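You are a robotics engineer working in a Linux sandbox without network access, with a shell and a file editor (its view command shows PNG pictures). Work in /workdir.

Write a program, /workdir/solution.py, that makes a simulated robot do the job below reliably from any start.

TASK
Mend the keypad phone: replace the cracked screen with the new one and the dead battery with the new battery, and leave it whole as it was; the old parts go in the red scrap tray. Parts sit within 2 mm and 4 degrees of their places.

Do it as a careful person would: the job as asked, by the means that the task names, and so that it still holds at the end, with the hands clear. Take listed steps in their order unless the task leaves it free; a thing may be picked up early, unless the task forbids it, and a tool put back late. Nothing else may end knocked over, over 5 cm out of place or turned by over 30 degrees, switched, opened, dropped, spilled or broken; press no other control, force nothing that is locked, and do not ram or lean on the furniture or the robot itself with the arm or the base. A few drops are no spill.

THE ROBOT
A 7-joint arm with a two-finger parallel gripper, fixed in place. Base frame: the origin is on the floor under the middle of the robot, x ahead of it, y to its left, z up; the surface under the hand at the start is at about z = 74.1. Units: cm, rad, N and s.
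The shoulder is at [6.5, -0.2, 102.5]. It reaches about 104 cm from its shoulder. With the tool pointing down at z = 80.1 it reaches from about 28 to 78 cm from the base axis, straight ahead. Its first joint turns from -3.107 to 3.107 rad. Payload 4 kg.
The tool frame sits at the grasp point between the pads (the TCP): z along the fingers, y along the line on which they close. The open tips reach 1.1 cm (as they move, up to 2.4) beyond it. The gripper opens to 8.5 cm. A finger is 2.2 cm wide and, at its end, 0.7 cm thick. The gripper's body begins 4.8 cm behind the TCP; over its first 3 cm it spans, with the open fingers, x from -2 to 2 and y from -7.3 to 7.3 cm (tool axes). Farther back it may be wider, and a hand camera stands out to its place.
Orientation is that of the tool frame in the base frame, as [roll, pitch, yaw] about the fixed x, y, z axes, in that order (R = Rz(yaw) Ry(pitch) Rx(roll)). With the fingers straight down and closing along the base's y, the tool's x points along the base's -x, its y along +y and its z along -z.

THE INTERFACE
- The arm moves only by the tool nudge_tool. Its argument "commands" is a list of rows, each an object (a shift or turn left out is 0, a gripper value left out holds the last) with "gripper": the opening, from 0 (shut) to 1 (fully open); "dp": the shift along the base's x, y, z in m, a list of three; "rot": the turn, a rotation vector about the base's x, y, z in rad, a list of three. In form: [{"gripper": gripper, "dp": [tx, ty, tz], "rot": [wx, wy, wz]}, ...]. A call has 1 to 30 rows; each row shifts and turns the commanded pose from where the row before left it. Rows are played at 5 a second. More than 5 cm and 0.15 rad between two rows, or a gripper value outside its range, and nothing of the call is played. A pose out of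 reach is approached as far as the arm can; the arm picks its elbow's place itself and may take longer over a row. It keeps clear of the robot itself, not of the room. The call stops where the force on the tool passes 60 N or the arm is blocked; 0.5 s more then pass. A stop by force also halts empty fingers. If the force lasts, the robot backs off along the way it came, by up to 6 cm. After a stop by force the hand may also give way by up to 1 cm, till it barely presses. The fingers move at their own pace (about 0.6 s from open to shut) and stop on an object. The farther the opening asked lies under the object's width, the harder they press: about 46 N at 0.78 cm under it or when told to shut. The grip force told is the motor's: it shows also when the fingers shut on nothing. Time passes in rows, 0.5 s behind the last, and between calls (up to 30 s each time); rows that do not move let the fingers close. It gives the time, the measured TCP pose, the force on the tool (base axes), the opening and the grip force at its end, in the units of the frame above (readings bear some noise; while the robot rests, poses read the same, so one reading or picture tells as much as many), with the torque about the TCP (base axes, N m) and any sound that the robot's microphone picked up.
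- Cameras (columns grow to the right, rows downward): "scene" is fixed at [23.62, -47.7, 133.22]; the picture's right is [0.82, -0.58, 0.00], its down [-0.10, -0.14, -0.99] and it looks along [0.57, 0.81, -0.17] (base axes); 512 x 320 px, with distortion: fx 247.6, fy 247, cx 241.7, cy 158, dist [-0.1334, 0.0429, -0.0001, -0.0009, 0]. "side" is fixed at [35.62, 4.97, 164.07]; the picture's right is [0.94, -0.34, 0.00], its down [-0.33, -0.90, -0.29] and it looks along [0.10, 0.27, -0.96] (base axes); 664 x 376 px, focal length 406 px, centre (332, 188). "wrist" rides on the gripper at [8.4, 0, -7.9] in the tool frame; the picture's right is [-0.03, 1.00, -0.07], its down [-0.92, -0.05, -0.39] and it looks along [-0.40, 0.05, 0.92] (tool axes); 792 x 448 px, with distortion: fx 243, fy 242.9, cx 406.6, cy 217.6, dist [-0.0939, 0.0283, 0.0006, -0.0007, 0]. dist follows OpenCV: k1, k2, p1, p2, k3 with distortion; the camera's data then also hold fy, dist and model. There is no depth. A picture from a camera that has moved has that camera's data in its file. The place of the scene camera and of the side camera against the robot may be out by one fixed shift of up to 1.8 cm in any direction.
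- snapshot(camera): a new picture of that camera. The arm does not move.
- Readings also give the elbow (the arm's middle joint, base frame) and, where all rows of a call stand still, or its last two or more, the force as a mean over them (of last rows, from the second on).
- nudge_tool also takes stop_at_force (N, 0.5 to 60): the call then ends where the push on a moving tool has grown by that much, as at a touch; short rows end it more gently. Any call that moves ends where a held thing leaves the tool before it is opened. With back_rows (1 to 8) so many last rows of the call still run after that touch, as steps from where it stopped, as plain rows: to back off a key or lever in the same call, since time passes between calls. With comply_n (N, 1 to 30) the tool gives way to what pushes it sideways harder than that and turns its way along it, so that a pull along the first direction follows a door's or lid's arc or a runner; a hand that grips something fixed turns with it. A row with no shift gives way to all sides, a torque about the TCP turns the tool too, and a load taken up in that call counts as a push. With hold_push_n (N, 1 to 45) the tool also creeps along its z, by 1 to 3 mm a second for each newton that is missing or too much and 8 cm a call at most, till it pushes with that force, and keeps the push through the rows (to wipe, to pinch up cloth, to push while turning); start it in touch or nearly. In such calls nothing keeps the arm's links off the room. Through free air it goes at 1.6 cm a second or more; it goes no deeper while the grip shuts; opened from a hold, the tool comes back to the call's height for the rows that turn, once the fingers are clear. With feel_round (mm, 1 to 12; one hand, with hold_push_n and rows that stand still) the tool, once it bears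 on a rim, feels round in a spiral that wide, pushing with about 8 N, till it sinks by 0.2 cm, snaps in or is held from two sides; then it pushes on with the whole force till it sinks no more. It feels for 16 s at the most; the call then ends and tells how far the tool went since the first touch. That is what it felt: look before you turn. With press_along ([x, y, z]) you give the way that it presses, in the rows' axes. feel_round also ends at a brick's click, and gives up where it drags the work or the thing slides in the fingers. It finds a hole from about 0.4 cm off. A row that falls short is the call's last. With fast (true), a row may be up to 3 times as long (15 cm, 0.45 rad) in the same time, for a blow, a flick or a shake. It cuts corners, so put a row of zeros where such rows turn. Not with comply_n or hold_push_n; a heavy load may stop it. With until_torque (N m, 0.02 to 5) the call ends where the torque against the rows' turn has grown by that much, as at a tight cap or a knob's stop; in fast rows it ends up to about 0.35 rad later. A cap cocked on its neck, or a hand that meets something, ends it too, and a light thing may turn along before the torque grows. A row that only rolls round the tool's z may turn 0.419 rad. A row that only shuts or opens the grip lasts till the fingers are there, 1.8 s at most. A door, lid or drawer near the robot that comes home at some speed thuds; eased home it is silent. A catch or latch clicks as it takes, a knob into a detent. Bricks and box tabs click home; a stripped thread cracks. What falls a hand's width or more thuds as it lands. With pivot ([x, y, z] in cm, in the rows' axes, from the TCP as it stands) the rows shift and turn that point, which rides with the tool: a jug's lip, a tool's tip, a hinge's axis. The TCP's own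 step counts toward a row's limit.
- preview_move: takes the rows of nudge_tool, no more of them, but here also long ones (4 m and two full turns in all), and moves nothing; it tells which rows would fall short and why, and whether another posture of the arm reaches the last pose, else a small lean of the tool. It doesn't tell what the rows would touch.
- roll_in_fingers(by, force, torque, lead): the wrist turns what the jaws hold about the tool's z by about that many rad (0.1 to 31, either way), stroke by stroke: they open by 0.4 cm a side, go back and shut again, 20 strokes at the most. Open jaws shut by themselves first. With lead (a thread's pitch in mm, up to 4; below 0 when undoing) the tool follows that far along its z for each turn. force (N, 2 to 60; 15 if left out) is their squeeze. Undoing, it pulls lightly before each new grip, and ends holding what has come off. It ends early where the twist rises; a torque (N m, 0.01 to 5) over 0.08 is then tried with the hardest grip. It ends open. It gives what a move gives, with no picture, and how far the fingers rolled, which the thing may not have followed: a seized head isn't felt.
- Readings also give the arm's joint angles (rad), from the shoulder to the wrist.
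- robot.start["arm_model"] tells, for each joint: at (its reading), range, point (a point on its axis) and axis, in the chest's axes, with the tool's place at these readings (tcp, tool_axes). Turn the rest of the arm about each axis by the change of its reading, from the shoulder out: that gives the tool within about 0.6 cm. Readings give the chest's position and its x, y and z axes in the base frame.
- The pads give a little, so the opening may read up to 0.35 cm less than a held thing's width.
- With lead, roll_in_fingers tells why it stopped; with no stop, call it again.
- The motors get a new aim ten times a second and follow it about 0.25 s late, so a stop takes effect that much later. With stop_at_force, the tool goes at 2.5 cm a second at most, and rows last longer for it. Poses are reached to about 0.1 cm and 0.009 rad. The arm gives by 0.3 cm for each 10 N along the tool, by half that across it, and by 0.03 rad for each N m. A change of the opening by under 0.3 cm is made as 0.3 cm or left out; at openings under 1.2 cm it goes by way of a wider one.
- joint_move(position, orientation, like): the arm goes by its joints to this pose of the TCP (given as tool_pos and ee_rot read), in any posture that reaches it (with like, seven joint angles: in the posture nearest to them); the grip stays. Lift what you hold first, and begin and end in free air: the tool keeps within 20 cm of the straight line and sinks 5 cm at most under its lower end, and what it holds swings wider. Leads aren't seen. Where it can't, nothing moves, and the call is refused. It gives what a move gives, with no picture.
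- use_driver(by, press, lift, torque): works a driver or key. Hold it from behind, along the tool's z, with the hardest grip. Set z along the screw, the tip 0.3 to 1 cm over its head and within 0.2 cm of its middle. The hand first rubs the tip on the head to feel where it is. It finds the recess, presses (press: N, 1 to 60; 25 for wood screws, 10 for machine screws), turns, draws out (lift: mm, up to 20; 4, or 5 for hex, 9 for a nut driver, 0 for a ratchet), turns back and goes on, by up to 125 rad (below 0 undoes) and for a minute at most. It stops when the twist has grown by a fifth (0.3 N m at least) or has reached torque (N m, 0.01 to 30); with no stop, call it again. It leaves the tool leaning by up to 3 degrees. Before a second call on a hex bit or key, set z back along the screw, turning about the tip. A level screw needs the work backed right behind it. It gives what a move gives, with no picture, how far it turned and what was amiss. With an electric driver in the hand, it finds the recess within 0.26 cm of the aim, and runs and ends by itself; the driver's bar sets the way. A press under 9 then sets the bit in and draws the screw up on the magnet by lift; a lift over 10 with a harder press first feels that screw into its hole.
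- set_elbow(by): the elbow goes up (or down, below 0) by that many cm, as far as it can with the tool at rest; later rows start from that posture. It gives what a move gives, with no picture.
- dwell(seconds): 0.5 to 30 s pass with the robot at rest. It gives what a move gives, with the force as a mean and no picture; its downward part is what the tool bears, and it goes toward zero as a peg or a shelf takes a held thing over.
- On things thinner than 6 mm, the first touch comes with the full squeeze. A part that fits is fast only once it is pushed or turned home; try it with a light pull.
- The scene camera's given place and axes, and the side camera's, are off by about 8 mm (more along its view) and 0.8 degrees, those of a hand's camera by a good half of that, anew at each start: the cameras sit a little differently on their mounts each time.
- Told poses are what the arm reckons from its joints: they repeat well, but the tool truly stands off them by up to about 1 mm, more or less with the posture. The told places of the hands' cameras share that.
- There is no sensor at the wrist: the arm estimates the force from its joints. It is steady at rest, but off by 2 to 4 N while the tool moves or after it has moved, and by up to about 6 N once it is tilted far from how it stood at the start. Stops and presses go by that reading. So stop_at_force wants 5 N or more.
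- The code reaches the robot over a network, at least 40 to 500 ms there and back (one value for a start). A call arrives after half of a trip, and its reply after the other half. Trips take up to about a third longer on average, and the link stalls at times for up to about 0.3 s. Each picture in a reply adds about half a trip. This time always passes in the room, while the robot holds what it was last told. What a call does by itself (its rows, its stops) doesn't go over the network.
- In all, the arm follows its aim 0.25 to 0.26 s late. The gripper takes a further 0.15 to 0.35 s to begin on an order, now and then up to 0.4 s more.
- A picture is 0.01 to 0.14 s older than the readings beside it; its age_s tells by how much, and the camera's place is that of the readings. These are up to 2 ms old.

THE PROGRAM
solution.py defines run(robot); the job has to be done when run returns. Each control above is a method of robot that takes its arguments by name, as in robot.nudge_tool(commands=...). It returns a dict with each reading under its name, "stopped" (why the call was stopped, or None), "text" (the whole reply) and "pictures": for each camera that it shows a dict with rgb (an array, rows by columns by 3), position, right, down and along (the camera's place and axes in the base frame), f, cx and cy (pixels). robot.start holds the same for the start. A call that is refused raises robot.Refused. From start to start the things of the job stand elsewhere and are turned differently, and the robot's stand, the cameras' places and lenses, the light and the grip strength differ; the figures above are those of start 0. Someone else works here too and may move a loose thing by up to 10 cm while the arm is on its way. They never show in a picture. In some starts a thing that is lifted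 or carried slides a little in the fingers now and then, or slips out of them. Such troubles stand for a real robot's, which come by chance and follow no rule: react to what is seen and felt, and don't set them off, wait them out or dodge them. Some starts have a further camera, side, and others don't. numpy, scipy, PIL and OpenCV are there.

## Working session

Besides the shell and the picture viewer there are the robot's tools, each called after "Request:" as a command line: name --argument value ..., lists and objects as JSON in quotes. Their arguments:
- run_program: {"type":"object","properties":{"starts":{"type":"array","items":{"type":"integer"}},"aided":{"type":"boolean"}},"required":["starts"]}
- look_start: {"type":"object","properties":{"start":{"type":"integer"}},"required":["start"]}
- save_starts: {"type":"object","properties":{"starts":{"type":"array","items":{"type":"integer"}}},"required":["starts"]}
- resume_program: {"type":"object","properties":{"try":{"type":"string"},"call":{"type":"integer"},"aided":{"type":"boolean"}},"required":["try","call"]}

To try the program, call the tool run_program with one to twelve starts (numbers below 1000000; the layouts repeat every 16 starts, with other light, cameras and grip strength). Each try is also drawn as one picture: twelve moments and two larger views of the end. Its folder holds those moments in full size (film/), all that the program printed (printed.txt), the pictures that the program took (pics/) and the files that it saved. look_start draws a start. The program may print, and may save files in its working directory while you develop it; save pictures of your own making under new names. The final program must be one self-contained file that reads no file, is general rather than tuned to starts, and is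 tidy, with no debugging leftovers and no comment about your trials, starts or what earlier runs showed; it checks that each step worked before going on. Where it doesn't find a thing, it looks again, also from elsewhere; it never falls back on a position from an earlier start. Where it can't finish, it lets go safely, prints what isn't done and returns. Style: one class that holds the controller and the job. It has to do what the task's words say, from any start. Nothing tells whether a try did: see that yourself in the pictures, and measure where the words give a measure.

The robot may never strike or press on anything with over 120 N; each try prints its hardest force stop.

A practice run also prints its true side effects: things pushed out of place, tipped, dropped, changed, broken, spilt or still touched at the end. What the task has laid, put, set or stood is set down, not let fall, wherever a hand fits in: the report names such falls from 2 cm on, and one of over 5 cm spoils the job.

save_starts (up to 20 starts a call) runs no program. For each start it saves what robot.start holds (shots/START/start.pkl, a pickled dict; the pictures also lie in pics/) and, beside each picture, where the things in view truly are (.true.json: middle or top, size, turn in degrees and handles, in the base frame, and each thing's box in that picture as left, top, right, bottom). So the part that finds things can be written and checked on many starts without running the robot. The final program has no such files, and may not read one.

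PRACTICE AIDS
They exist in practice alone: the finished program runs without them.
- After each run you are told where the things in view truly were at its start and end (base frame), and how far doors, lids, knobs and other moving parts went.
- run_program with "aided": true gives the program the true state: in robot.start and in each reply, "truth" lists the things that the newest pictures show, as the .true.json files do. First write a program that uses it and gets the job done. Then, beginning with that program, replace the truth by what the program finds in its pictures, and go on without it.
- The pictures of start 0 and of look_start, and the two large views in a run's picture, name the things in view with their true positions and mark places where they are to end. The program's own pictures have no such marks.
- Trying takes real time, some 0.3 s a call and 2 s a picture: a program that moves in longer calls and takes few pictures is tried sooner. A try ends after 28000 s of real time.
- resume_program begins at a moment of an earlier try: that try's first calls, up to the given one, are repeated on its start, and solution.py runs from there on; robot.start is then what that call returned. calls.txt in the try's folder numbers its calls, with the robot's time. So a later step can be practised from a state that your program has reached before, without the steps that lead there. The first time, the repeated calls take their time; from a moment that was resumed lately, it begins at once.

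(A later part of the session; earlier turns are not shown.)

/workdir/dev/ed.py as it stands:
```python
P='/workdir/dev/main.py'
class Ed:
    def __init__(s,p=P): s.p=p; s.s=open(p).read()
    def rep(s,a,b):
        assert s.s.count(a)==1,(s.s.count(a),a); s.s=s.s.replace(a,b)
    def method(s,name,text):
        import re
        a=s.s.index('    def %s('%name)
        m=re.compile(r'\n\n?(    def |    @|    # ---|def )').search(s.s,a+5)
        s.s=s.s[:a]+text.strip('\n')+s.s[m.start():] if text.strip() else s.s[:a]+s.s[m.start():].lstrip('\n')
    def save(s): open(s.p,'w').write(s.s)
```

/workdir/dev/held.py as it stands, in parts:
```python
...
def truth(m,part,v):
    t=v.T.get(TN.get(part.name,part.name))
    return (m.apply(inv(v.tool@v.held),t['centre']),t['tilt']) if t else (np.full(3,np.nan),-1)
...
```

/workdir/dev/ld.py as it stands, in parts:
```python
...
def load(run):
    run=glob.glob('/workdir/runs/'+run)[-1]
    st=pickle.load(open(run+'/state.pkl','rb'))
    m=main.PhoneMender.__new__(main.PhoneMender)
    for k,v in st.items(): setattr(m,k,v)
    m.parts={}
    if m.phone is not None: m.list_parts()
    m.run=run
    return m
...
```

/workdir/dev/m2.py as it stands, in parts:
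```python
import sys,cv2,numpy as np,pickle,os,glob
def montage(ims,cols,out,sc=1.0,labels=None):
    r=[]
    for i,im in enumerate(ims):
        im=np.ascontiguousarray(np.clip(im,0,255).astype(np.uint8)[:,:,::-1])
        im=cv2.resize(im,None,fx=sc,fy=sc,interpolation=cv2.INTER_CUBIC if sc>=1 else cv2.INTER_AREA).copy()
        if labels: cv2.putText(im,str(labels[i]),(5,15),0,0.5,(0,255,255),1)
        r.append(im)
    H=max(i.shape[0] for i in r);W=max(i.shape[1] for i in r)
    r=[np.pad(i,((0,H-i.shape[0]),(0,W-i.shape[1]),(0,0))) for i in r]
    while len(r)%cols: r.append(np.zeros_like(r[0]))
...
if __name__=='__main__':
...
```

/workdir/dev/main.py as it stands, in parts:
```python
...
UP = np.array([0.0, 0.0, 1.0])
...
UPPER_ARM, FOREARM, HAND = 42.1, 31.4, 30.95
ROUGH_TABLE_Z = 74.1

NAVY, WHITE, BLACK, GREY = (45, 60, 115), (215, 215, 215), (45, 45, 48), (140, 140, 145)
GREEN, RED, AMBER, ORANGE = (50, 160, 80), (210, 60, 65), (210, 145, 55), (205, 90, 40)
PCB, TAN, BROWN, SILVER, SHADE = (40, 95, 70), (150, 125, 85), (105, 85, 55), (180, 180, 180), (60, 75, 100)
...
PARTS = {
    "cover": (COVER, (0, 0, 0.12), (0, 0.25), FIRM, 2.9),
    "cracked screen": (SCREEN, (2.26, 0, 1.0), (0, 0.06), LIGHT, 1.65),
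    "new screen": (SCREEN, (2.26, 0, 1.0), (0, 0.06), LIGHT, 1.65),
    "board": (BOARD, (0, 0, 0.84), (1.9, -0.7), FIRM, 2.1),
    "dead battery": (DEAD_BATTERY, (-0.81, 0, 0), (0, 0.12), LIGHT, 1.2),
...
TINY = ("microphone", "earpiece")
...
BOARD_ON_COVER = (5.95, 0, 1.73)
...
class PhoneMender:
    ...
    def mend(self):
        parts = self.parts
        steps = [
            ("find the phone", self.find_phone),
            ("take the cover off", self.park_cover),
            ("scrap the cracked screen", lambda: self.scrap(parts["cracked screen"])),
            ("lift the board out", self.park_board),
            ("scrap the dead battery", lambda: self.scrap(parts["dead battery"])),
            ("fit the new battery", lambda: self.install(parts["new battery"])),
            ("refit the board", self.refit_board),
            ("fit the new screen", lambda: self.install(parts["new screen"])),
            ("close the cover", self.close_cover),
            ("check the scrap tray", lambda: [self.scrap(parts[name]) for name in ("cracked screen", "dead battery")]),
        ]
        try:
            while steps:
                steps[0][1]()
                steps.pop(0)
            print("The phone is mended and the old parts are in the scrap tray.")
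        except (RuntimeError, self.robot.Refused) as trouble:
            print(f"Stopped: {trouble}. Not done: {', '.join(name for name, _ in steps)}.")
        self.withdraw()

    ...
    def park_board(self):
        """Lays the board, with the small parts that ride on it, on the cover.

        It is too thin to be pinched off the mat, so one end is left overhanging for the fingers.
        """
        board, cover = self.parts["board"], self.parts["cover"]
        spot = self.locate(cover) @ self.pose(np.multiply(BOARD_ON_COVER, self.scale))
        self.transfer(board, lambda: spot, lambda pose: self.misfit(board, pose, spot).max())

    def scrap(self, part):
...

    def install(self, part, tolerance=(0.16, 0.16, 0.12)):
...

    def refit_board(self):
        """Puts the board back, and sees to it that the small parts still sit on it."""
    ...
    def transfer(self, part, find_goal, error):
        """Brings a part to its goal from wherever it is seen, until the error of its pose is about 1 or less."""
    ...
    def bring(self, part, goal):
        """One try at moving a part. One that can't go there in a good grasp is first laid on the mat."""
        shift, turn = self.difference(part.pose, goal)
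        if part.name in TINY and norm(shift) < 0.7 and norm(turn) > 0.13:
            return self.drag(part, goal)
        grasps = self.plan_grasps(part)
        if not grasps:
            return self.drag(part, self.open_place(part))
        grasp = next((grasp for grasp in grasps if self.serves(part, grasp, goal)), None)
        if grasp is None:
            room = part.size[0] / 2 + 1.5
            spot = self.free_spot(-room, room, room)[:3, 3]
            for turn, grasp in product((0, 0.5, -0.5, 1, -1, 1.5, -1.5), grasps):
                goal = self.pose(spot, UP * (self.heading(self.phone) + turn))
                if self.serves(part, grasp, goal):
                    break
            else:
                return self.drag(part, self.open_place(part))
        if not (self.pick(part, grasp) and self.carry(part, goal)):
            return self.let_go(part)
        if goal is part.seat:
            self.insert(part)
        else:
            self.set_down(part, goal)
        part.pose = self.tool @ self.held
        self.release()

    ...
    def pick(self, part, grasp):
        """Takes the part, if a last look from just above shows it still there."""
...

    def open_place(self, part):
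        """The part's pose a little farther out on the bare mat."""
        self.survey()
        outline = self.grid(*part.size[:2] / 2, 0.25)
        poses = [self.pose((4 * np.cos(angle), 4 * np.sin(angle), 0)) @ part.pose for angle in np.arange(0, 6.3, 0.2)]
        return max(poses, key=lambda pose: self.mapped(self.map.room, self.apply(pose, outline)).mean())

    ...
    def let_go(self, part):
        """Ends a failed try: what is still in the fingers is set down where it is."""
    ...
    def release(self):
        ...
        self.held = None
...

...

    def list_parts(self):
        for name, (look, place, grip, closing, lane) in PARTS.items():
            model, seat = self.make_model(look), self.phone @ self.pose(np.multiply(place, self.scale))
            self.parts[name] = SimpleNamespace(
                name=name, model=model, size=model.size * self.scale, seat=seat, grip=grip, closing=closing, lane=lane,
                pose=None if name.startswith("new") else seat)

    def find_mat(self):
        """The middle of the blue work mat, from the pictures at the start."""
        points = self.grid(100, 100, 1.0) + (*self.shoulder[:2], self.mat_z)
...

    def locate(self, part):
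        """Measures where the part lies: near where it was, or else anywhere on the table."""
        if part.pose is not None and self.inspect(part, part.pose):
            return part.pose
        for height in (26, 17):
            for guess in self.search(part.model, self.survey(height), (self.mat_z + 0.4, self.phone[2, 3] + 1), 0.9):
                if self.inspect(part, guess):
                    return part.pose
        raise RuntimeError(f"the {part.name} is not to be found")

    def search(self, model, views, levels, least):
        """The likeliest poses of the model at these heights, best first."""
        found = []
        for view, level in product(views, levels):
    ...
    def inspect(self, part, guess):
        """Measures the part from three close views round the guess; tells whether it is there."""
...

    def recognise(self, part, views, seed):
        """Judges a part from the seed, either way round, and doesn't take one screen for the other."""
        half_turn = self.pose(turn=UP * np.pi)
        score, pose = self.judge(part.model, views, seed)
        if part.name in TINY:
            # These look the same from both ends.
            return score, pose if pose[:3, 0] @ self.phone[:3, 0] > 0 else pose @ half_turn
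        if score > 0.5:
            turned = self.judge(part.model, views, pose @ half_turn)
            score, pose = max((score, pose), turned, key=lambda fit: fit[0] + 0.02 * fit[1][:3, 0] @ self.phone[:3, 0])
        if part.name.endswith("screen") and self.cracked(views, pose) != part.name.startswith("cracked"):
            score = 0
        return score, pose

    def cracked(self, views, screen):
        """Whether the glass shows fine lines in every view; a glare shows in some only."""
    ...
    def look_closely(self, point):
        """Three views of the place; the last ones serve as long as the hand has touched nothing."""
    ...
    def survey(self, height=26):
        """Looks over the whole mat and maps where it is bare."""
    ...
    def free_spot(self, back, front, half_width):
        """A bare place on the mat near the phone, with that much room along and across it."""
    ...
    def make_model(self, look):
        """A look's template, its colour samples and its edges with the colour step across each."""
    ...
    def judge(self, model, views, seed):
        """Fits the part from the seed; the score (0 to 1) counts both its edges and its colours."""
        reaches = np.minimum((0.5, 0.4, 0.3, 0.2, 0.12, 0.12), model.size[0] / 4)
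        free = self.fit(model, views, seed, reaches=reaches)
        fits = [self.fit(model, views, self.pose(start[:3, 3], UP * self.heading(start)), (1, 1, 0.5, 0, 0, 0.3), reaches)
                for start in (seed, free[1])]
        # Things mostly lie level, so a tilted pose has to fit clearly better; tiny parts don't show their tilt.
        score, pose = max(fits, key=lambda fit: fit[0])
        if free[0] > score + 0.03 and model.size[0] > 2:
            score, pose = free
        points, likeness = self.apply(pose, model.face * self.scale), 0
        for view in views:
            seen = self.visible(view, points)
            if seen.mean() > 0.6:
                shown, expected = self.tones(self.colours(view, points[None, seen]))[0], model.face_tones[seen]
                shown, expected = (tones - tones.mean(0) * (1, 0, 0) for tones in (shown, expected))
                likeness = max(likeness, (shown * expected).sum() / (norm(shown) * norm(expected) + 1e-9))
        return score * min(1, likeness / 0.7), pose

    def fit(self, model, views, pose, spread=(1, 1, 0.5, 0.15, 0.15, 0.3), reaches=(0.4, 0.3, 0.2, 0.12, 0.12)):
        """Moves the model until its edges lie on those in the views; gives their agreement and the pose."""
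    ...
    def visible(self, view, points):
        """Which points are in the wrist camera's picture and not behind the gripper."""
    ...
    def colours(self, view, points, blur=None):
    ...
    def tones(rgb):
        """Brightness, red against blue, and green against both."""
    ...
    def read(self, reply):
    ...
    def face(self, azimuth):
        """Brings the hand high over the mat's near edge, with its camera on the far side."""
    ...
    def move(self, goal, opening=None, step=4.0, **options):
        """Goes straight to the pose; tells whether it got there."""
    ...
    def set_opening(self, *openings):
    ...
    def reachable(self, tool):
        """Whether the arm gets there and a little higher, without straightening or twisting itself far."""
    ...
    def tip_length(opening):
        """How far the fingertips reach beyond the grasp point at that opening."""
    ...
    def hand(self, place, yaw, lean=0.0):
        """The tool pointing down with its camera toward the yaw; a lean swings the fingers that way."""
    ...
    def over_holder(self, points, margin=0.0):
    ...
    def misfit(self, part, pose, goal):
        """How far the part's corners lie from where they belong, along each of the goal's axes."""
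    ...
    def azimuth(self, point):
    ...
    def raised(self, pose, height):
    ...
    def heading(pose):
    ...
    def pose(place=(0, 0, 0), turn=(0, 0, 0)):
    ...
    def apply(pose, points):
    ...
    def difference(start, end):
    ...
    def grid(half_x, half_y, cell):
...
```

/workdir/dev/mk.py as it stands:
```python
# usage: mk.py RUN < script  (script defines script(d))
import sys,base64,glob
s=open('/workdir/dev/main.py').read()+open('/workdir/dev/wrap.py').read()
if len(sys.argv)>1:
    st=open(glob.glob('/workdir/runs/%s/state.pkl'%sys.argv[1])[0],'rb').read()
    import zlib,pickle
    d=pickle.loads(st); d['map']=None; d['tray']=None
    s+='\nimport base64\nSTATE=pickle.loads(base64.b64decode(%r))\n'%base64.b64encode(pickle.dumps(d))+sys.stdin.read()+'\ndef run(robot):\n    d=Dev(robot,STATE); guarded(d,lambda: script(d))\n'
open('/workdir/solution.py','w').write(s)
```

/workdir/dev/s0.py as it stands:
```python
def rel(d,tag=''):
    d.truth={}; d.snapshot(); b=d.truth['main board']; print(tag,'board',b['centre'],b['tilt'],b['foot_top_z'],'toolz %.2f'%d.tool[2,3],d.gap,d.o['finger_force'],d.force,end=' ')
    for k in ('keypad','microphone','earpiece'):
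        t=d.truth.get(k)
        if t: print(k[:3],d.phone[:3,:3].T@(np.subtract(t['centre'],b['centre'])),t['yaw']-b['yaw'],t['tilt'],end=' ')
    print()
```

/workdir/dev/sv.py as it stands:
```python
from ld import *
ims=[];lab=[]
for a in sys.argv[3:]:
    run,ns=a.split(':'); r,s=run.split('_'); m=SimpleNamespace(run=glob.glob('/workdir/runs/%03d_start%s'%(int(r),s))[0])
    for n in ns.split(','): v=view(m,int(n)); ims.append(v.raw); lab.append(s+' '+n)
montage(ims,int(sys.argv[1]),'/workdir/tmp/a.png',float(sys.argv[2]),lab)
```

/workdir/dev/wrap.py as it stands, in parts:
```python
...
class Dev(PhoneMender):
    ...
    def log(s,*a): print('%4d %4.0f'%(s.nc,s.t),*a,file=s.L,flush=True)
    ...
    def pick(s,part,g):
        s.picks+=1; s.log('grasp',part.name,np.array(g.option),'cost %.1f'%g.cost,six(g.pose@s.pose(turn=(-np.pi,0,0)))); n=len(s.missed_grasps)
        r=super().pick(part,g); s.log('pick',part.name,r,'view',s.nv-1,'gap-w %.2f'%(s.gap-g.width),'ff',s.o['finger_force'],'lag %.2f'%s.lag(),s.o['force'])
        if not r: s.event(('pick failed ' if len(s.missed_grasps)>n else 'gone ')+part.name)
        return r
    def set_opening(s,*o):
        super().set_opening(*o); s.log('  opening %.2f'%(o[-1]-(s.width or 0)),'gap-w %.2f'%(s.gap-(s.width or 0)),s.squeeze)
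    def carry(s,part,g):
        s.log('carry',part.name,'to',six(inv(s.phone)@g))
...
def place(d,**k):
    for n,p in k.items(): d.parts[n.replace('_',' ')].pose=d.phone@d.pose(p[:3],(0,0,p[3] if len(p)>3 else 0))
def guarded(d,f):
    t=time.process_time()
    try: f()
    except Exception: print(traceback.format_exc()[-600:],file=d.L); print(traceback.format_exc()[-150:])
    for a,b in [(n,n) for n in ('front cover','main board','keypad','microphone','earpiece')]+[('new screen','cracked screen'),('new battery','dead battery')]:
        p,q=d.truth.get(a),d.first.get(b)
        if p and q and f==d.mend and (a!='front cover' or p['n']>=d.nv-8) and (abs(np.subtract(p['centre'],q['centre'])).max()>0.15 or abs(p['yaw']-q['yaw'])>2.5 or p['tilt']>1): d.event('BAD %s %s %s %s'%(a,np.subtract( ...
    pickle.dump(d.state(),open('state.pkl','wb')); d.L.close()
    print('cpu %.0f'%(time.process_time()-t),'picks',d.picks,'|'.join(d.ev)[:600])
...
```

Request:
resume_program --try "015_start54" --call 189 --aided true

```text
start 54: the program ran to its end; ended at 392 s after 162 calls; force stops 0; side effects: none; picture: runs/039_start54/film.png
truly, at the start (base frame, cm): new battery middle [57.6, 13.3, 75.3], turned -86.0 degrees; new screen middle [56.9, 21.3, 76.1], turned -86.0 degrees; keypad middle [45.9, 41.3, 79.7], turned -48.0 degrees; front cover middle [47.9, 43.1, 79.2], turned -48.0 degrees; cracked screen middle [49.5, 44.6, 79.5], turned -48.0 degrees; scrap tray top [32.5, 51.7, 75.3], turned -25.0 degrees
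truly, at the end (base frame, cm): new battery middle [57.6, 13.3, 75.3], turned -86.0 degrees; new screen middle [56.9, 21.3, 76.1], turned -86.0 degrees; main board middle [58.1, 34.5, 76.8], turned -60.0 degrees; keypad middle [57.0, 32.8, 77.3], turned -69.0 degrees; earpiece middle [66.1, 38.4, 75.1], turned 92.0 degrees; microphone middle [53.6, 31.2, 77.2], turned -48.0 degrees; front cover middle [53.2, 31.2, 75.8], turned -60.0 degrees; cracked screen middle [35.1, 50.6, 75.5], turned -25.0 degrees; dead battery middle [47.3, 42.6, 78.7], turned -48.0 degrees; scrap tray top [32.5, 51.7, 75.3], turned -25.0 degrees; spares rest middle [59.2, 18.9, 75.4], turned -34.0 degrees; leaflet middle [71.8, 57.5, 88.0], turned -35.0 degrees; red scrap tray middle [32.5, 51.7, 76.2], turned -25.0 degrees; parts rest middle [42.5, 63.9, 75.4], turned -48.0 degrees
 board [58.1, 34.5, 76.8] 0 [76.6, 77.0] toolz 83.11 8.48 0.1 [0.3, 0.7, 1.6] key [-1.96 -0.52  0.5 ] -9.0 3 mic [-5.55  0.57  0.4 ] 12.0 17 ear [ 8.55 -2.48 -1.7 ] 152.0 0 
  23  230 inspect cover True views [4, 5, 6] first 0.83 best 0.83 out [ -3.98  -12.083  -3.536   0.      0.     -0.197] h 0.00 moved [ 0.03 -0.08  0.  ] true [-0.06 -0.04 -0.13] 0
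  32  237 inspect board False views [7, 8, 9] first 0.00 best 0.56
  32  237 EVENT miss board
  53  274 inspect board True views [14, 15, 16] first 0.79 best 0.79 out [ 0.855 -6.248 -3.619  0.256 -0.005  0.006] h 0.63 moved [-0.07 -0.3   0.23] true [-0.07  0.01 -0.18] 14
  65  286 EVENT drag board
  94  320 inspect board True views [21, 22, 23] first 0.06 best 0.78 out [ 1.637 -7.189 -3.787  0.188 -0.006 -0.029] h 0.46 moved [-1.94  1.88 -0.66] true [-0.07  0.04 -0.15] 10
  94  320 grasp board [ 0.  -0.1  0.8] cost 17.1 [ 2.7   0.17  2.21 -0.03  0.1  -0.  ]
 107  338   opening -0.90 gap-w -0.88 0.5
 107  338 pick board False view 24 gap-w -0.88 ff 0.5 lag 0.30 [-0.2, 1.4, 6.5]
 107  338 EVENT pick failed board
 109  340   opening -0.12 gap-w -0.12 0.1
 122  351 inspect board True views [25, 26, 27] first 0.77 best 0.77 out [ 1.484 -7.423 -3.811  0.178 -0.007 -0.051] h 0.44 moved [-0.14 -0.33  0.02] true [-0.12 -0.03 -0.18] 10
 122  351 grasp board [ 0.  -0.1  1.5] cost 17.7 [ 3.4   0.16  2.2  -0.03  0.1  -0.  ]
 135  366   opening -0.90 gap-w -0.28 50.9
 135  366 pick board True view 28 gap-w -0.28 ff 50.9 lag 0.15 [-2.4, -0.5, 4.7]
 135  366 carry board to [  1.78 -13.23  -1.71   0.     0.    -0.2 ]
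 139  370 held board view 29 first 0.57 [-0.02 -0.08  0.   -0.   -0.01 -0.  ] best 0.57 [-0.02 -0.08  0.   -0.   -0.01 -0.  ]
 146  378 set_down board [ 0.04  0.02  0.02  0.    0.   -0.  ] [-1.5, 2.7, 1.5]
 148  380   opening 0.52 gap-w 0.56 0.1
 160  390 inspect board True views [30, 31, 32] first 0.78 best 0.78 out [  1.825 -13.297  -2.527   0.      0.     -0.208] h 1.72 moved [ 0.02 -0.08 -0.01] true [-0.04 -0.05 -0.19] 0

cpu 25 picks 2 miss board|drag board|pick failed board
```

```bash
cd /workdir/dev && tail -1 ../runs/039_start54/calls.txt; cat > s1.py <<'E'
def script(d):
    place(d,cover=(-4,-12,-3.42,-0.19),board=(1.8,-13.3,-1.7,-0.2))
    d.survey(); p=d.parts
    try:
        d.scrap(p['dead battery']); d.install(p['new battery']); d.log('MARK'); d.refit_board(); rel(d)
    finally:
        print(''.join(l[:170]+'\n' for l in open('log.txt').read().split('MARK')[-1].split('\n') if 'opening' not in l)[-5500:])
E
cat s0.py s1.py | python mk.py 016_start54
```

```text
351 391.5 s snapshot
```

Request:
resume_program --try "039_start54" --call 351 --aided true

```text
start 54: the program ran to its end; ended at 545 s after 115 calls; force stops 0; side effects: none; picture: runs/040_start54/film.png
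truly, at the start (base frame, cm): new battery middle [57.6, 13.3, 75.3], turned -86.0 degrees; new screen middle [56.9, 21.3, 76.1], turned -86.0 degrees; keypad middle [45.9, 41.3, 79.7], turned -48.0 degrees; front cover middle [47.9, 43.1, 79.2], turned -48.0 degrees; cracked screen middle [49.5, 44.6, 79.5], turned -48.0 degrees; scrap tray top [32.5, 51.7, 75.3], turned -25.0 degrees
truly, at the end (base frame, cm): new battery middle [57.6, 13.3, 75.3], turned -86.0 degrees; new screen middle [56.9, 21.3, 76.1], turned -86.0 degrees; main board middle [58.1, 34.5, 76.8], turned -60.0 degrees; keypad middle [57.0, 32.8, 77.3], turned -69.0 degrees; earpiece middle [66.1, 38.4, 75.1], turned 92.0 degrees; microphone middle [53.6, 31.2, 77.2], turned -48.0 degrees; front cover middle [53.2, 31.2, 75.8], turned -60.0 degrees; cracked screen middle [35.1, 50.6, 75.5], turned -25.0 degrees; dead battery middle [43.0, 48.7, 75.7], turned 126.0 degrees; scrap tray top [32.5, 51.7, 75.3], turned -25.0 degrees; red scrap tray middle [32.5, 51.7, 76.2], turned -25.0 degrees; parts rest middle [42.5, 63.9, 75.4], turned -48.0 degrees; leaflet middle [71.8, 57.5, 88.0], turned -35.0 degrees; spares rest middle [59.2, 18.9, 75.4], turned -34.0 degrees
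  21  411 inspect dead battery True views [4, 5, 6] first 0.95 best 0.95 seat [ 0.007 -0.004 -0.032  0.     0.    -0.001] h 3.39 moved [ 0.01 -0.   -0.03] true [-0.1  -0.
  36  428 grasp dead battery [0 0 0] cost 4.4 [ 0.    0.    2.46  0.   -0.   -0.  ]
  48  442 pick dead battery True view 12 gap-w -0.02 ff 15.2 lag 0.02 [-1.2, 3.0, 2.9]
  48  442 carry dead battery to [-6.77 19.42 -3.02  0.    0.    0.4 ]
  50  444 EVENT DROP@50
  50  444 stopped in row 4: the held thing left the tool; the commanded pose is now the measured one [-2.4, 1.9, 2.1] [-0.82  6.98  3.71] [0.937, 0.895, 0.044, 1.206, -0.
  50  444 EVENT carry failed dead battery
  64  457 inspect dead battery False views [13, 14, 15] first 0.12 best 0.38
  64  457 EVENT miss dead battery
  76  472 inspect dead battery False views [13, 14, 15] first 0.38 best 0.40
  76  472 EVENT miss dead battery
  85  496 inspect dead battery False views [20, 21, 22] first 0.33 best 0.40
  85  496 EVENT miss dead battery
  94  505 inspect dead battery False views [23, 24, 25] first 0.25 best 0.41
  94  505 EVENT miss dead battery
 115  545 inspect dead battery False views [30, 31, 32] first 0.41 best 0.41
 115  545 EVENT miss dead battery


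le "solution.py", line 482, in locate
    raise RuntimeError(f"the {part.name} is not to be found")
RuntimeError: the dead battery is not to be found

cpu 45 picks 1 DROP@50|carry failed dead battery|miss dead battery|miss dead battery|miss dead battery|miss dead battery|miss dead battery
```

```bash
cd /workdir/dev && python sv.py 2 0.8 40_54:13,14,15,16; python - <<'E'
import pickle
v=pickle.load(open('/workdir/runs/040_start54/v015.pkl','rb'))
for t in v.truth:
    if 'dead' in t['name']: print(t)
E
```

```text
{'name': 'dead battery', 'centre': [43.0, 48.7, 75.7], 'size': [3.5, 5.3, 0.8], 'yaw': 126.0, 'tilt': 169, 'foot_top_z': [74.9, 76.4]}
```

View /workdir/tmp/a.png

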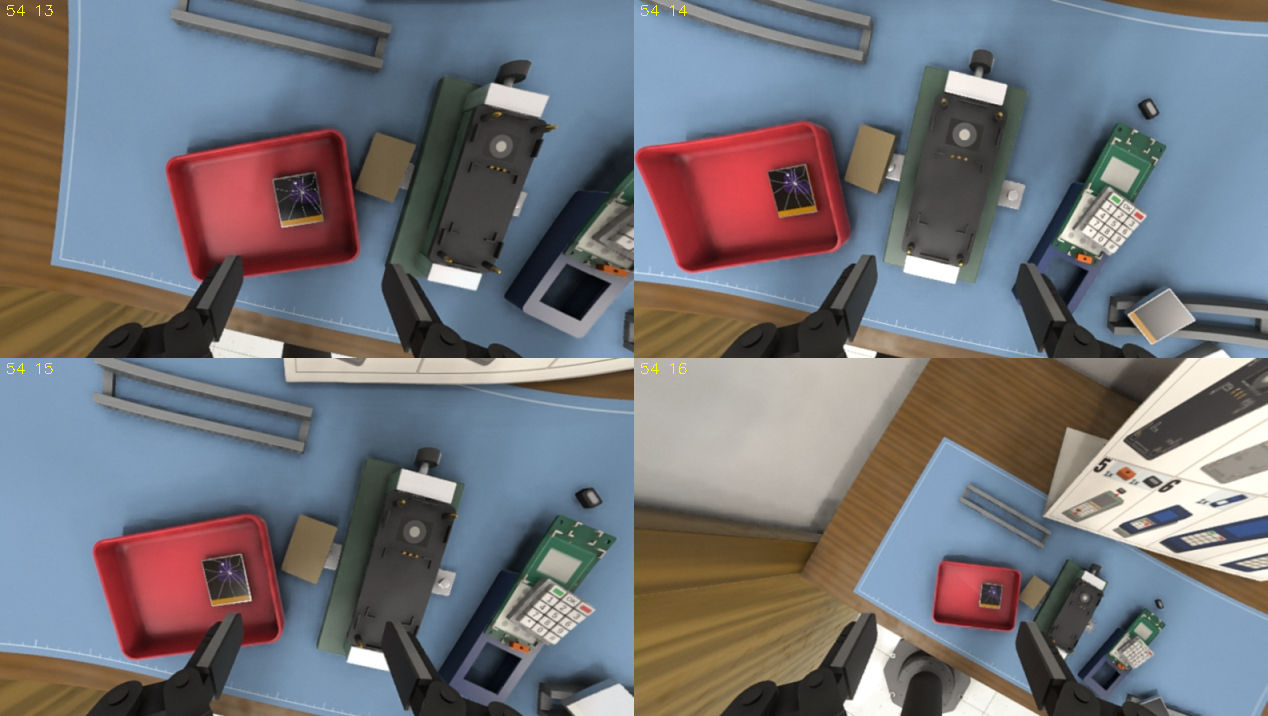

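```bash
cd /workdir/dev && cp main.py main_038.py && python - <<'E'
from ed import Ed
e=Ed()
e.rep('''    def open_place(self, part):
''','''    def turn_over(self, part):
        """Takes a part to an open place and stands it on end there, so far that it tips onto its other face."""
        self.survey()
        places = self.map.points[(self.map.room > 4.5) & ~self.over_holder(self.map.points, 9)]
        place = min(places, key=lambda place: abs(norm(place - self.shoulder) - 61) + 0.1 * norm(place - part.pose[:3, 3]))
        spot = self.pose(place, UP * self.azimuth(place))
        self.park(part, spot)
        length, width, height = part.size
        grasp = self.hand((length / 2 - 1.4, 0, 0.55), 0, -0.5) @ self.pose(-UP * self.tip_length(width))
        on_end = spot @ self.pose((length / 2, 0, 0.6), (0, -1.9, 0)) @ self.pose((length / 2, 0, -height)) @ grasp
        if (self.pick(part, SimpleNamespace(pose=grasp, width=width)) and self.move(self.raised(self.aim, 4))
                and self.move(self.raised(on_end, 2)) and self.move(on_end, step=0.5, stop_at_force=14)):
            self.release()
        self.let_go(part)
        self.move(self.raised(self.aim, 15))
        self.face(self.azimuth(place))

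    def open_place(self, part):
''')
e.method('park_cover','''
    def park(self, part, spot):
        self.transfer(part, lambda: spot, lambda pose: self.misfit(part, pose, spot).max())
''')
e.rep('self.park_cover),','lambda: self.park(parts["cover"], self.free_spot(-7, 12.5, 4))),')
e.rep('''        board, cover = self.parts["board"], self.parts["cover"]
        spot = self.locate(cover) @ self.pose(np.multiply(BOARD_ON_COVER, self.scale))
        self.transfer(board, lambda: spot, lambda pose: self.misfit(board, pose, spot).max())
''','''        cover = self.locate(self.parts["cover"])
        self.park(self.parts["board"], cover @ self.pose(np.multiply(BOARD_ON_COVER, self.scale)))
''')
e.save()
w=Ed('/workdir/dev/wrap.py')
w.rep("np.array(g.option),'cost %.1f'%g.cost","np.array(getattr(g,'option',0)),'cost %.1f'%getattr(g,'cost',0)")
w.rep("""    def set_opening(s,*o):
        super().set_opening(*o); s.log('  opening %.2f'%(o[-1]-(s.width or 0)),'gap-w %.2f'%(s.gap-(s.width or 0)),s.squeeze)
""","")
w.rep("def guarded(d,f):","""def tail(n=3000):
    print(''.join(l[:170]+'\\n' for l in open('log.txt').read().split('MARK')[-1].split('\\n'))[-n:])
def tr(d,*names):
    for n in names: print(n,{k:d.truth[n][k] for k in ('centre','yaw','tilt','n')})
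def guarded(d,f):""")
w.save()
E
grep -E "calibrate|inspect new" ../runs/037_start146/log.txt | cut -c1-170
cat > s1.py <<'E'
def script(d):
    p=d.parts
    try:
        for n in ('new battery','new screen'):
            d.locate(p[n]); d.turn_over(p[n]); d.look_closely(p[n].pose[:3,3]); tr(d,n)
    finally: tail()
E
cat s1.py | python mk.py 037_start146
```

```text
  33   51 calibrate True scale 1.085 [ 0.09 -0.01  0.57  0.    0.01 -0.01] [44.33 53.43 77.06  0.    0.    0.81] f 277.1
 283  351 inspect new battery True views [54, 55, 56] first 0.91 best 0.91 out [  6.311 -23.57   -3.439   0.      0.     -0.2  ] h 0.00 moved [ 0.    0.07 -0.33] true [ 0
 318  392 inspect new battery True views [59, 60, 61] first 0.90 best 0.90 seat [ 0.03   0.004 -0.004  0.     0.    -0.002] h 3.43 moved [0.01 0.01 0.02] true [-0.06  0.0
 402  497 inspect new screen True views [80, 81, 82] first 0.97 best 0.97 out [  4.454 -16.347  -3.651   0.207   0.172  -0.197] h 0.87 moved [-0.25  0.23  0.51] true [-0.
 440  542 inspect new screen True views [85, 86, 87] first 0.94 best 0.94 seat [0.061 0.068 0.073 0.    0.    0.002] h 4.60 moved [-0.03  0.01 -0.02] true [0.02 0.09 0.06
```

Request:
resume_program --try "037_start146" --call 40 --aided true

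```text
start 146: the program ran to its end; ended at 347 s after 200 calls; force stops 0; side effects: none; picture: runs/041_start146/film.png
truly, at the start (base frame, cm): new battery middle [65.1, 41.0, 74.1], turned -55.0 degrees; new screen middle [61.0, 47.1, 74.8], turned -56.0 degrees; keypad middle [42.3, 51.3, 78.7], turned -44.0 degrees; front cover middle [44.3, 53.4, 78.1], turned -44.0 degrees; cracked screen middle [46.0, 55.1, 78.4], turned -44.0 degrees; scrap tray top [16.1, 66.2, 74.1], turned -34.0 degrees; spares rest middle [58.8, 46.9, 74.2], turned -101.0 degrees
truly, at the end (base frame, cm): 
ct new battery True views [4, 5, 6] first 0.92 best 0.92 out [  6.317 -23.572  -3.439   0.      0.     -0.199] h 0.00 moved [-0.05  0.04 -0.33] true [ 0.01
  34  108 inspect new battery True views [4, 5, 6] first 0.92 best 0.92 out [  6.317 -23.572  -3.439   0.      0.     -0.199] h 0.00 moved [0. 0. 0.] true [ 0.01  0.05 -0
  34  108 grasp new battery [ 0.   0.  -0.4] cost 5.4 [-0.4  -0.    2.43  0.   -0.   -0.  ]
  46  123 pick new battery True view 11 gap-w -0.05 ff 18.9 lag -0.01 [0.9, -0.9, 0.7]
  46  123 carry new battery to [-12.   -17.5   -3.44   0.     0.    -0.15]
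  55  137 set_down new battery [ 0.13 -0.02 -0.02 -0.01  0.   -0.  ] [1.2, -0.9, 4.3]
  69  151 inspect new battery True views [12, 13, 14] first 0.92 best 0.92 out [-11.012 -17.446  -3.439   0.      0.     -0.157] h 0.00 moved [-0.03  0.09  0.02] true [-0
  69  151 grasp new battery 0 cost 0.0 [ 2.62  0.    2.57 -0.    0.5   0.  ]
  82  167 pick new battery True view 15 gap-w -0.05 ff 18.3 lag 0.01 [-1.9, 1.5, 2.0]
  90  183 EVENT stop@90 reach
  90  183 None [3.6, -1.1, -2.0] [-12.38 -17.42  14.02] [-0.009, 1.365, -0.93, 2.529, 0.105, -1.778, 0.977] 4.68
  91  185 EVENT stop@91 reach
  91  185 None [3.5, 0.0, -2.2] [-12.38 -17.46  14.12] [-0.105, 1.539, -1.127, 2.529, 0.12, -1.754, 1.25] 8.52
 122  238 inspect new screen True views [23, 24, 25] first 0.96 best 0.96 out [  4.453 -16.345  -3.669   0.204   0.167  -0.196] h 0.85 moved [-0.21 -0.09  0.49] true [-0.
 134  255 inspect new screen True views [23, 24, 25] first 0.96 best 0.96 out [  4.453 -16.345  -3.669   0.204   0.167  -0.196] h 0.85 moved [-0. -0. -0.] true [-0.03 -0.
 134  255 grasp new screen [ 0.   0.2 -0.4] cost 8.8 [-0.45  0.07  2.48 -0.03 -0.2   0.  ]
 146  270 pick new screen True view 30 gap-w -0.05 ff 18.7 lag -0.02 [0.8, -0.1, 2.1]
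 146  270 carry new screen to [-12.   -24.    -3.44   0.     0.    -0.27]
 155  284 set_down new screen [-0.09 -0.03  0.07  0.01 -0.    0.  ] [0.3, -0.7, 5.7]
 169  297 inspect new screen True views [31, 32, 33] first 0.97 best 0.97 out [-14.52  -24.01   -4.524   0.      0.     -0.269] h 0.00 moved [ 0.03  0.   -0.07] true [ 0.
 169  297 grasp new screen 0 cost 0.0 [ 2.16  0.    2.52 -0.    0.5   0.  ]
 181  312 pick new screen True view 34 gap-w -0.05 ff 17.9 lag 0.02 [-1.2, 1.2, 4.4]
 190  329 EVENT stop@190 reach
 190  329 None [2.9, -0.8, -2.6] [-12.82 -23.8   20.16] [0.007, 0.922, -0.742, 2.531, -0.072, -1.576, 0.567] 8.52


cpu 29 picks 4 stop@90 reach|stop@91 reach|stop@190 reach
```

```bash
cd /workdir/dev && python sv.py 2 0.8 41_146:16,18,35,37; python - <<'E'
import pickle
v=pickle.load(open('/workdir/runs/041_start146/v037.pkl','rb'))
for t in v.truth:
    if 'new' in t['name']: print(t)
E
```

```text
(no output)
```

View /workdir/tmp/a.png

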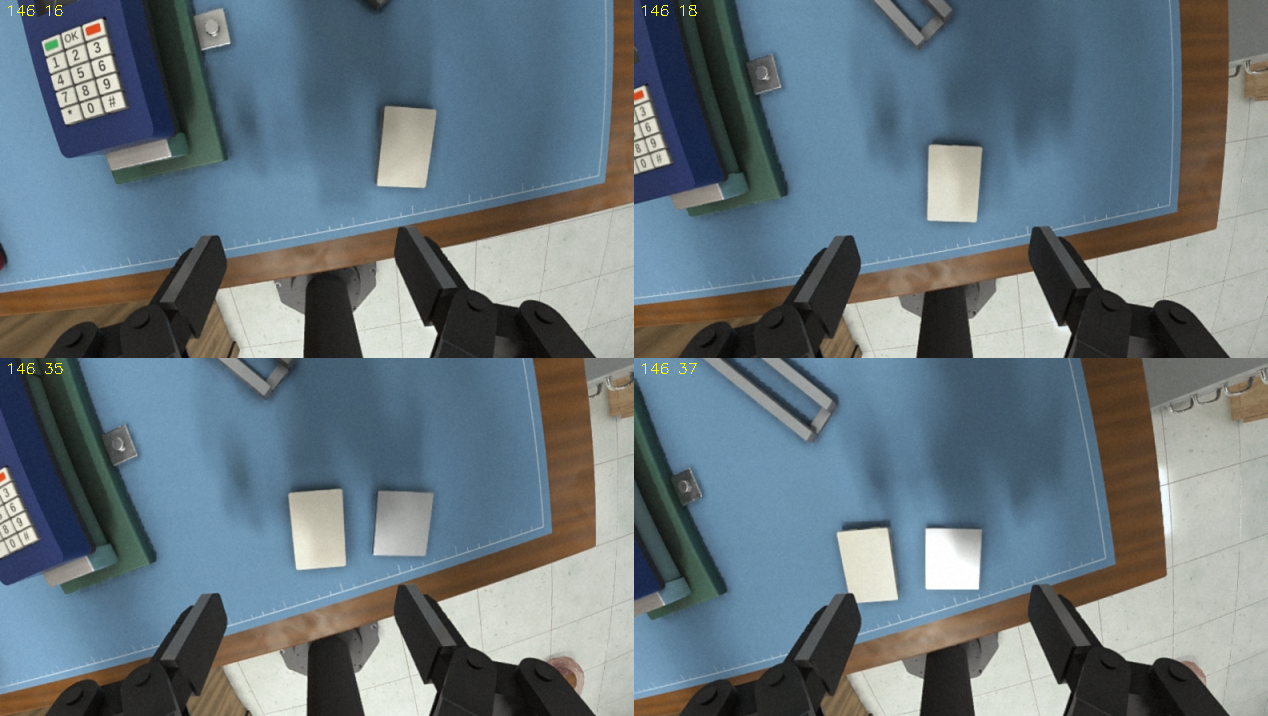

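```bash
cd /workdir/dev && python - <<'E'
from ed import Ed
e=Ed()
e.method('turn_over','''
    def turn_over(self, part):
        """Takes a part that lies on its face to an open place, and stands it on end so far that it tips over."""
        self.survey()
        places = self.map.points[(self.map.room > 4.5) & ~self.over_holder(self.map.points, 9)]
        costs = abs(norm((places - self.shoulder)[:, :2], axis=1) - TURNING_RADIUS)
        place = places[np.argmin(costs + 0.05 * norm(places - part.pose[:3, 3], axis=1))]
        spot = self.pose(place, UP * self.azimuth(place))
        self.park(part, spot)
        length, width, height = part.size
        grasp = self.hand((length / 2 - 1.4, 0, 0.55), 0, -0.5) @ self.pose(-UP * self.tip_length(width))
        on_end = spot @ self.pose((length / 2, 0, 0.6), (0, -1.9, 0)) @ self.pose((length / 2, 0, -height)) @ grasp
        if (self.pick(part, SimpleNamespace(pose=grasp, width=width)) and self.move(self.raised(self.aim, 4))
                and self.move(self.raised(on_end, 2)) and self.move(on_end, step=0.5, stop_at_force=14)):
            self.release()
            part.model = part.front
        else:
            self.let_go(part)
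        self.move(self.hand(place + 14 * UP, self.azimuth(place), 0.3))
        self.face(self.azimuth(place))
''')
e.rep('ROUGH_TABLE_Z = 74.1\n','''ROUGH_TABLE_Z = 74.1
# At this distance from the shoulder the hand can swing from leaning back to lying level.
TURNING_RADIUS = 54
''')
e.rep('''        shift, turn = self.difference(part.pose, goal)
        if part.name in TINY and''','''        if goal is part.seat and part.model is part.back:
            return self.turn_over(part)
        shift, turn = self.difference(part.pose, goal)
        if part.name in TINY and''')
e.method('list_parts','''
    def list_parts(self):
        """Each part's model is that of the face which lies up; its back is plain."""
        for name, (look, place, grip, closing, lane) in PARTS.items():
            front, seat = self.make_model(look), self.phone @ self.pose(np.multiply(place, self.scale))
            self.parts[name] = SimpleNamespace(
                name=name, model=front, front=front, back=self.make_model(look[:1]), size=front.size * self.scale,
                seat=seat, grip=grip, closing=closing, lane=lane, pose=None if name.startswith("new") else seat)
''')
e.method('locate','''
    def locate(self, part):
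        """Measures where the part lies: near where it was, or else anywhere on the table, or on its other face."""
        for model in (part.model, part.back if part.model is part.front else part.front):
            part.model = model
            if part.pose is not None and self.inspect(part, part.pose):
                return part.pose
            for height in (26, 17):
                for guess in self.search(model, self.survey(height), (self.mat_z + 0.4, self.phone[2, 3] + 1), 0.9):
                    if self.inspect(part, guess):
                        return part.pose
        raise RuntimeError(f"the {part.name} is not to be found")
''')
e.method('recognise','''
    def recognise(self, part, views, seed):
        """Judges a part from the seed, either way round, and doesn't take one screen for the other."""
        half_turn = self.pose(turn=UP * np.pi)
        score, pose = self.judge(part.model, views, seed)
        if part.model is part.back or part.name in TINY:
            # These look the same from both ends.
            pose = pose if pose[:3, 0] @ self.phone[:3, 0] > 0 else pose @ half_turn
        elif score > 0.5:
            turned = self.judge(part.model, views, pose @ half_turn)
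            score, pose = max((score, pose), turned, key=lambda fit: fit[0] + 0.02 * fit[1][:3, 0] @ self.phone[:3, 0])
        if part.model is part.back or part.name.endswith("screen"):
            score *= self.lined(views, pose) == (part.model is self.parts["cracked screen"].front)
        return score, pose
''')
e.method('cracked','''
    def lined(self, views, pose):
        """Whether the middle of a part shows fine lines, such as cracks, in every view; a glare shows in some only."""
        middle = self.apply(pose, (self.grid(1.4, 1.4, 0.04) + (0.23, 0, 0.45)) * self.scale)
        greys = [self.colours(view, middle).mean(-1) for view in views if self.visible(view, middle).all()]
        return min(((cv2.GaussianBlur(grey, (0, 0), 2) - cv2.GaussianBlur(grey, (0, 0), 6)).std() for grey in greys),
                   default=0) > 2
''')
e.rep('''                shown, expected = (tones - tones.mean(0) * (1, 0, 0) for tones in (shown, expected))
                likeness = max(likeness, (shown * expected).sum() / (norm(shown) * norm(expected) + 1e-9))
        return score * min(1, likeness / 0.7), pose
''','''                likeness = max(likeness, self.likeness(shown, expected))
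        return score * min(1, likeness / 0.7), pose

    @staticmethod
    def likeness(shown, expected):
        """Compares a plain face by its colour, and any other by its pattern."""
        if (expected == expected[0]).all():
            return 1 - norm(shown - expected) / norm(expected)
        shown, expected = (tones - tones.mean(0) * (1, 0, 0) for tones in (shown, expected))
        return (shown * expected).sum() / (norm(shown) * norm(expected) + 1e-9)
''')
e.save()
E
cat ld.py; cat > s1.py <<'E'
def script(d):
    p=d.parts
    place(d,new_battery=(-12,-17.5,-3.44),new_screen=(-12,-24,-3.44))
    try:
        for n in ('new screen','new battery'):
            d.locate(p[n]); d.log('back',p[n].model is p[n].back); d.bring(p[n],p[n].seat); d.locate(p[n]); d.log('back',p[n].model is p[n].back)
    finally: tail(5000)
E
cat s1.py | python mk.py 037_start146; tail -1 ../runs/041_start146/calls.txt
```

```text
import sys,pickle,glob,cv2,numpy as np,importlib
sys.path.insert(0,'/workdir/dev')
from types import SimpleNamespace
from numpy.linalg import inv,norm
from scipy.spatial.transform import Rotation
import main
from m2 import montage
np.set_printoptions(precision=3, suppress=True, linewidth=220)
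def six(T): return np.r_[T[:3,3],Rotation.from_matrix(T[:3,:3]).as_rotvec()]
def load(run):
    run=glob.glob('/workdir/runs/'+run)[-1]
    st=pickle.load(open(run+'/state.pkl','rb'))
    m=main.PhoneMender.__new__(main.PhoneMender)
    for k,v in st.items(): setattr(m,k,v)
    m.parts={}
    if m.phone is not None: m.list_parts()
    m.run=run
    return m
def view(m,n):
    v=pickle.load(open(m.run+'/v%03d.pkl'%n,'rb'))
    v.raw=cv2.imdecode(v.rgb,1); v.rgb=v.raw.astype(np.float32)*v.gains; v.n=n; v.smooth=cv2.GaussianBlur(v.rgb,(0,0),0.8)
    v.T={t['name']:t for t in v.truth or []}
    return v
def rect(m,v,pose,hx,hy,cell=0.02,z=0):
    pts=m.apply(pose,m.grid(hx,hy,cell)+(0,0,z))
    return np.clip(m.sample(v.rgb,m.project(v,pts)),0,255).astype(np.uint8)[::-1]
def blank():
    m=main.PhoneMender.__new__(main.PhoneMender); m.camera_fix=np.eye(4); m.scale=1.0; m.shoulder=np.array([6,0,102.5]); m.mat_z=74.1; m.gains=np.ones(3,np.float32); return m
def overviews():
    out=[]
    for r in sorted(glob.glob('/workdir/runs/*')):
        try:
            if glob.glob(r+'/data.pkl'):
                d=pickle.load(open(r+'/data.pkl','rb')); v=d['views']['o']; v.raw=v.rgb; v.rgb=v.rgb.astype(np.float32); v.smooth=cv2.GaussianBlur(v.rgb,(0,0),0.8); T=d['truth']
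                T={t['name']:t for t in T} if isinstance(T,list) else T
            elif glob.glob(r+'/v000.pkl'):
                v=view(SimpleNamespace(run=r),0); T=v.T
            else: continue
            out.append((r.split('/')[-1],v,T['front cover']))
        except KeyError as e: pass
    return out
import re
def inspections(pat,names='.*'):
    for r in sorted(glob.glob('/workdir/runs/'+pat)):
        if not glob.glob(r+'/state.pkl'): continue
        m=load(r.split('/')[-1])
        for l in open(r+'/log.txt'):
            g=re.search(r'inspect (%s) True views \[(.*?)\].*?(seat|out) \[(.*?)\]'%names,l)
            if g and g[2]:
                part=m.parts[g[1]]; x=np.array(g[4].split(),float)
                yield r.split('/')[-1],m,part,[int(n) for n in g[2].split(',')],part.seat@m.pose(x[:3],x[3:]),g[3]
240 346.8 s snapshot
```

Request:
resume_program --try "041_start146" --call 240 --aided true

```text
start 146: the program ran to its end; ended at 751 s after 282 calls; force stops 0; side effects: none; picture: runs/042_start146/film.png
truly, at the start (base frame, cm): new battery middle [65.1, 41.0, 74.1], turned -55.0 degrees; new screen middle [61.0, 47.1, 74.8], turned -56.0 degrees; keypad middle [42.3, 51.3, 78.7], turned -44.0 degrees; front cover middle [44.3, 53.4, 78.1], turned -44.0 degrees; cracked screen middle [46.0, 55.1, 78.4], turned -44.0 degrees; scrap tray top [16.1, 66.2, 74.1], turned -34.0 degrees; spares rest middle [58.8, 46.9, 74.2], turned -101.0 degrees
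truly, at the end (base frame, cm): 
3, 0.003] 5.11
 100  501 inspect new screen True views [20, 21, 22] first 0.97 best 0.97 out [-14.47  -31.468  -4.524   0.      0.     -0.388] h 0.00 moved [-0. -0.  0.]
 100  501 back True
 109  509 inspect new battery False views [23, 24, 25] first 0.07 best 0.30
 109  509 EVENT miss new battery
 130  548 inspect new battery False views [30, 31, 32] first 0.32 best 0.33
 130  548 EVENT miss new battery
 139  559 inspect new battery False views [33, 34, 35] first 0.00 best 0.35
 139  559 EVENT miss new battery
 148  570 inspect new battery False views [36, 37, 38] first 0.17 best 0.25
 148  570 EVENT miss new battery
 169  612 inspect new battery False views [43, 44, 45] first 0.10 best 0.39
 169  612 EVENT miss new battery
 178  623 inspect new battery True views [46, 47, 48] first 0.58 best 0.98 out [ -9.678 -17.648  -3.439   0.      0.     -0.231] h 0.00 moved [ 1.44 -0.15  0.  ]
 178  623 back True
 190  639 inspect new battery True views [46, 47, 48] first 0.98 best 0.98 out [ -9.678 -17.648  -3.439   0.      0.     -0.231] h 0.00 moved [ 0. -0.  0.]
 190  639 grasp new battery [0 0 0] cost 4.7 [-0.    0.    2.43  0.    0.    0.  ]
 194  644 pick new battery False view 53 gap-w 0.84 ff 0.1 lag -0.09 [0.8, -0.5, -0.6]
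 194  644 EVENT gone new battery
 215  664 inspect new battery True views [57, 58, 59] first 0.17 best 0.97 out [ -5.089 -20.63   -3.439   0.      0.     -0.242] h 0.00 moved [ 5.15 -1.85  0.  ]
 215  664 grasp new battery [0 0 0] cost 4.7 [ 0.    0.    2.43  0.   -0.    0.  ]
 228  680 pick new battery True view 60 gap-w 0.00 ff 18.7 lag 0.09 [2.0, 0.1, 1.1]
 228  680 carry new battery to [-12.   -24.    -3.44   0.     0.    -0.27]
 237  692 set_down new battery [ 0.06  0.   -0.01 -0.   -0.    0.  ] [1.8, -0.5, 3.0]
 251  705 inspect new battery True views [61, 62, 63] first 0.96 best 0.96 out [-11.151 -23.937  -3.439   0.      0.     -0.272] h 0.00 moved [-0.11  0.05  0.01]
 251  705 grasp new battery 0 cost 0.0 [ 2.62  0.    2.57 -0.    0.5   0.  ]
 264  721 pick new battery True view 64 gap-w -0.05 ff 18.4 lag 0.02 [-0.3, -0.4, 0.7]
 282  750 inspect new battery True views [65, 66, 67] first 0.14 best 0.92 out [ -9.998 -24.234  -3.439   0.      0.     -0.32 ] h 0.00 moved [1.19 0.02 0.  ]
 282  750 back False


cpu 82 picks 5 miss new screen|stop@82 reach|stop@83 reach|stop@86 reach|stop@87 reach|pick failed new screen|stop@88 reach|miss new battery|miss new battery|miss new battery|miss new battery|miss new battery|gone new battery
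```

```bash
cd /workdir/dev && python - <<'E'
from ed import Ed
e=Ed()
e.rep('(self.map.room > 4.5) & ~self.over_holder(self.map.points, 9)','(self.map.room > 3.9) & ~self.over_holder(self.map.points, 7.5)')
e.rep('''        grasp = self.hand((length / 2 - 1.4, 0, 0.55), 0, -0.5) @ self.pose(-UP * self.tip_length(width))
''','''        grasps = [self.tips_at((length / 2 - 1.4, 0, 0.05 - lean), 0, lean, width) for lean in (-0.5, -0.4, -0.3)]
        grasp = next((grasp for grasp in grasps if self.reachable(spot @ grasp)), grasps[-1])
''')
e.rep('self.hand(tips, 0, lean) @ self.pose(-UP * self.tip_length(width))','self.tips_at(tips, 0, lean, width)')
e.rep('''        tools = [self.hand(top + 0.8 * UP, self.heading(self.phone), lean) @ self.pose(-UP * self.tip_length(0))
                 for lean in (0, 0.1, 0.2, 0.4, 0.6)]
''','''        tools = [self.tips_at(top + 0.8 * UP, self.heading(self.phone), lean, 0) for lean in (0, 0.1, 0.2, 0.4, 0.6)]
''')
e.rep('''self.hand(tips + UP * (self.tip_length(opening) + 0.6), self.heading(self.phone))''','''self.tips_at(tips + 0.6 * UP, self.heading(self.phone), 0, opening)''')
e.method('hand','''
    def hand(self, place, yaw, lean):
        """The tool pointing down with its camera toward the yaw; a lean swings the fingers that way."""
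        return self.pose(place, UP * yaw) @ self.pose(turn=(0, -lean, 0)) @ self.pose(turn=(np.pi, 0, 0))

    def tips_at(self, place, yaw, lean, opening):
        return self.hand(place, yaw, lean) @ self.pose(-UP * self.tip_length(opening))
''')
e.save()
E
cat > s1.py <<'E'
def script(d):
    place(d,cover=(-4,-12,-3.42,-0.19),board=(1.8,-13.3,-1.7,-0.2),dead_battery=(-0.8,7,1.2))
    d.survey(); p=d.parts
    try:
        d.scrap(p['dead battery']); d.install(p['new battery']);  d.refit_board(); rel(d)
    finally: tail(7000)
E
cat s0.py s1.py | python mk.py 016_start54
```

```text
(no output)
```

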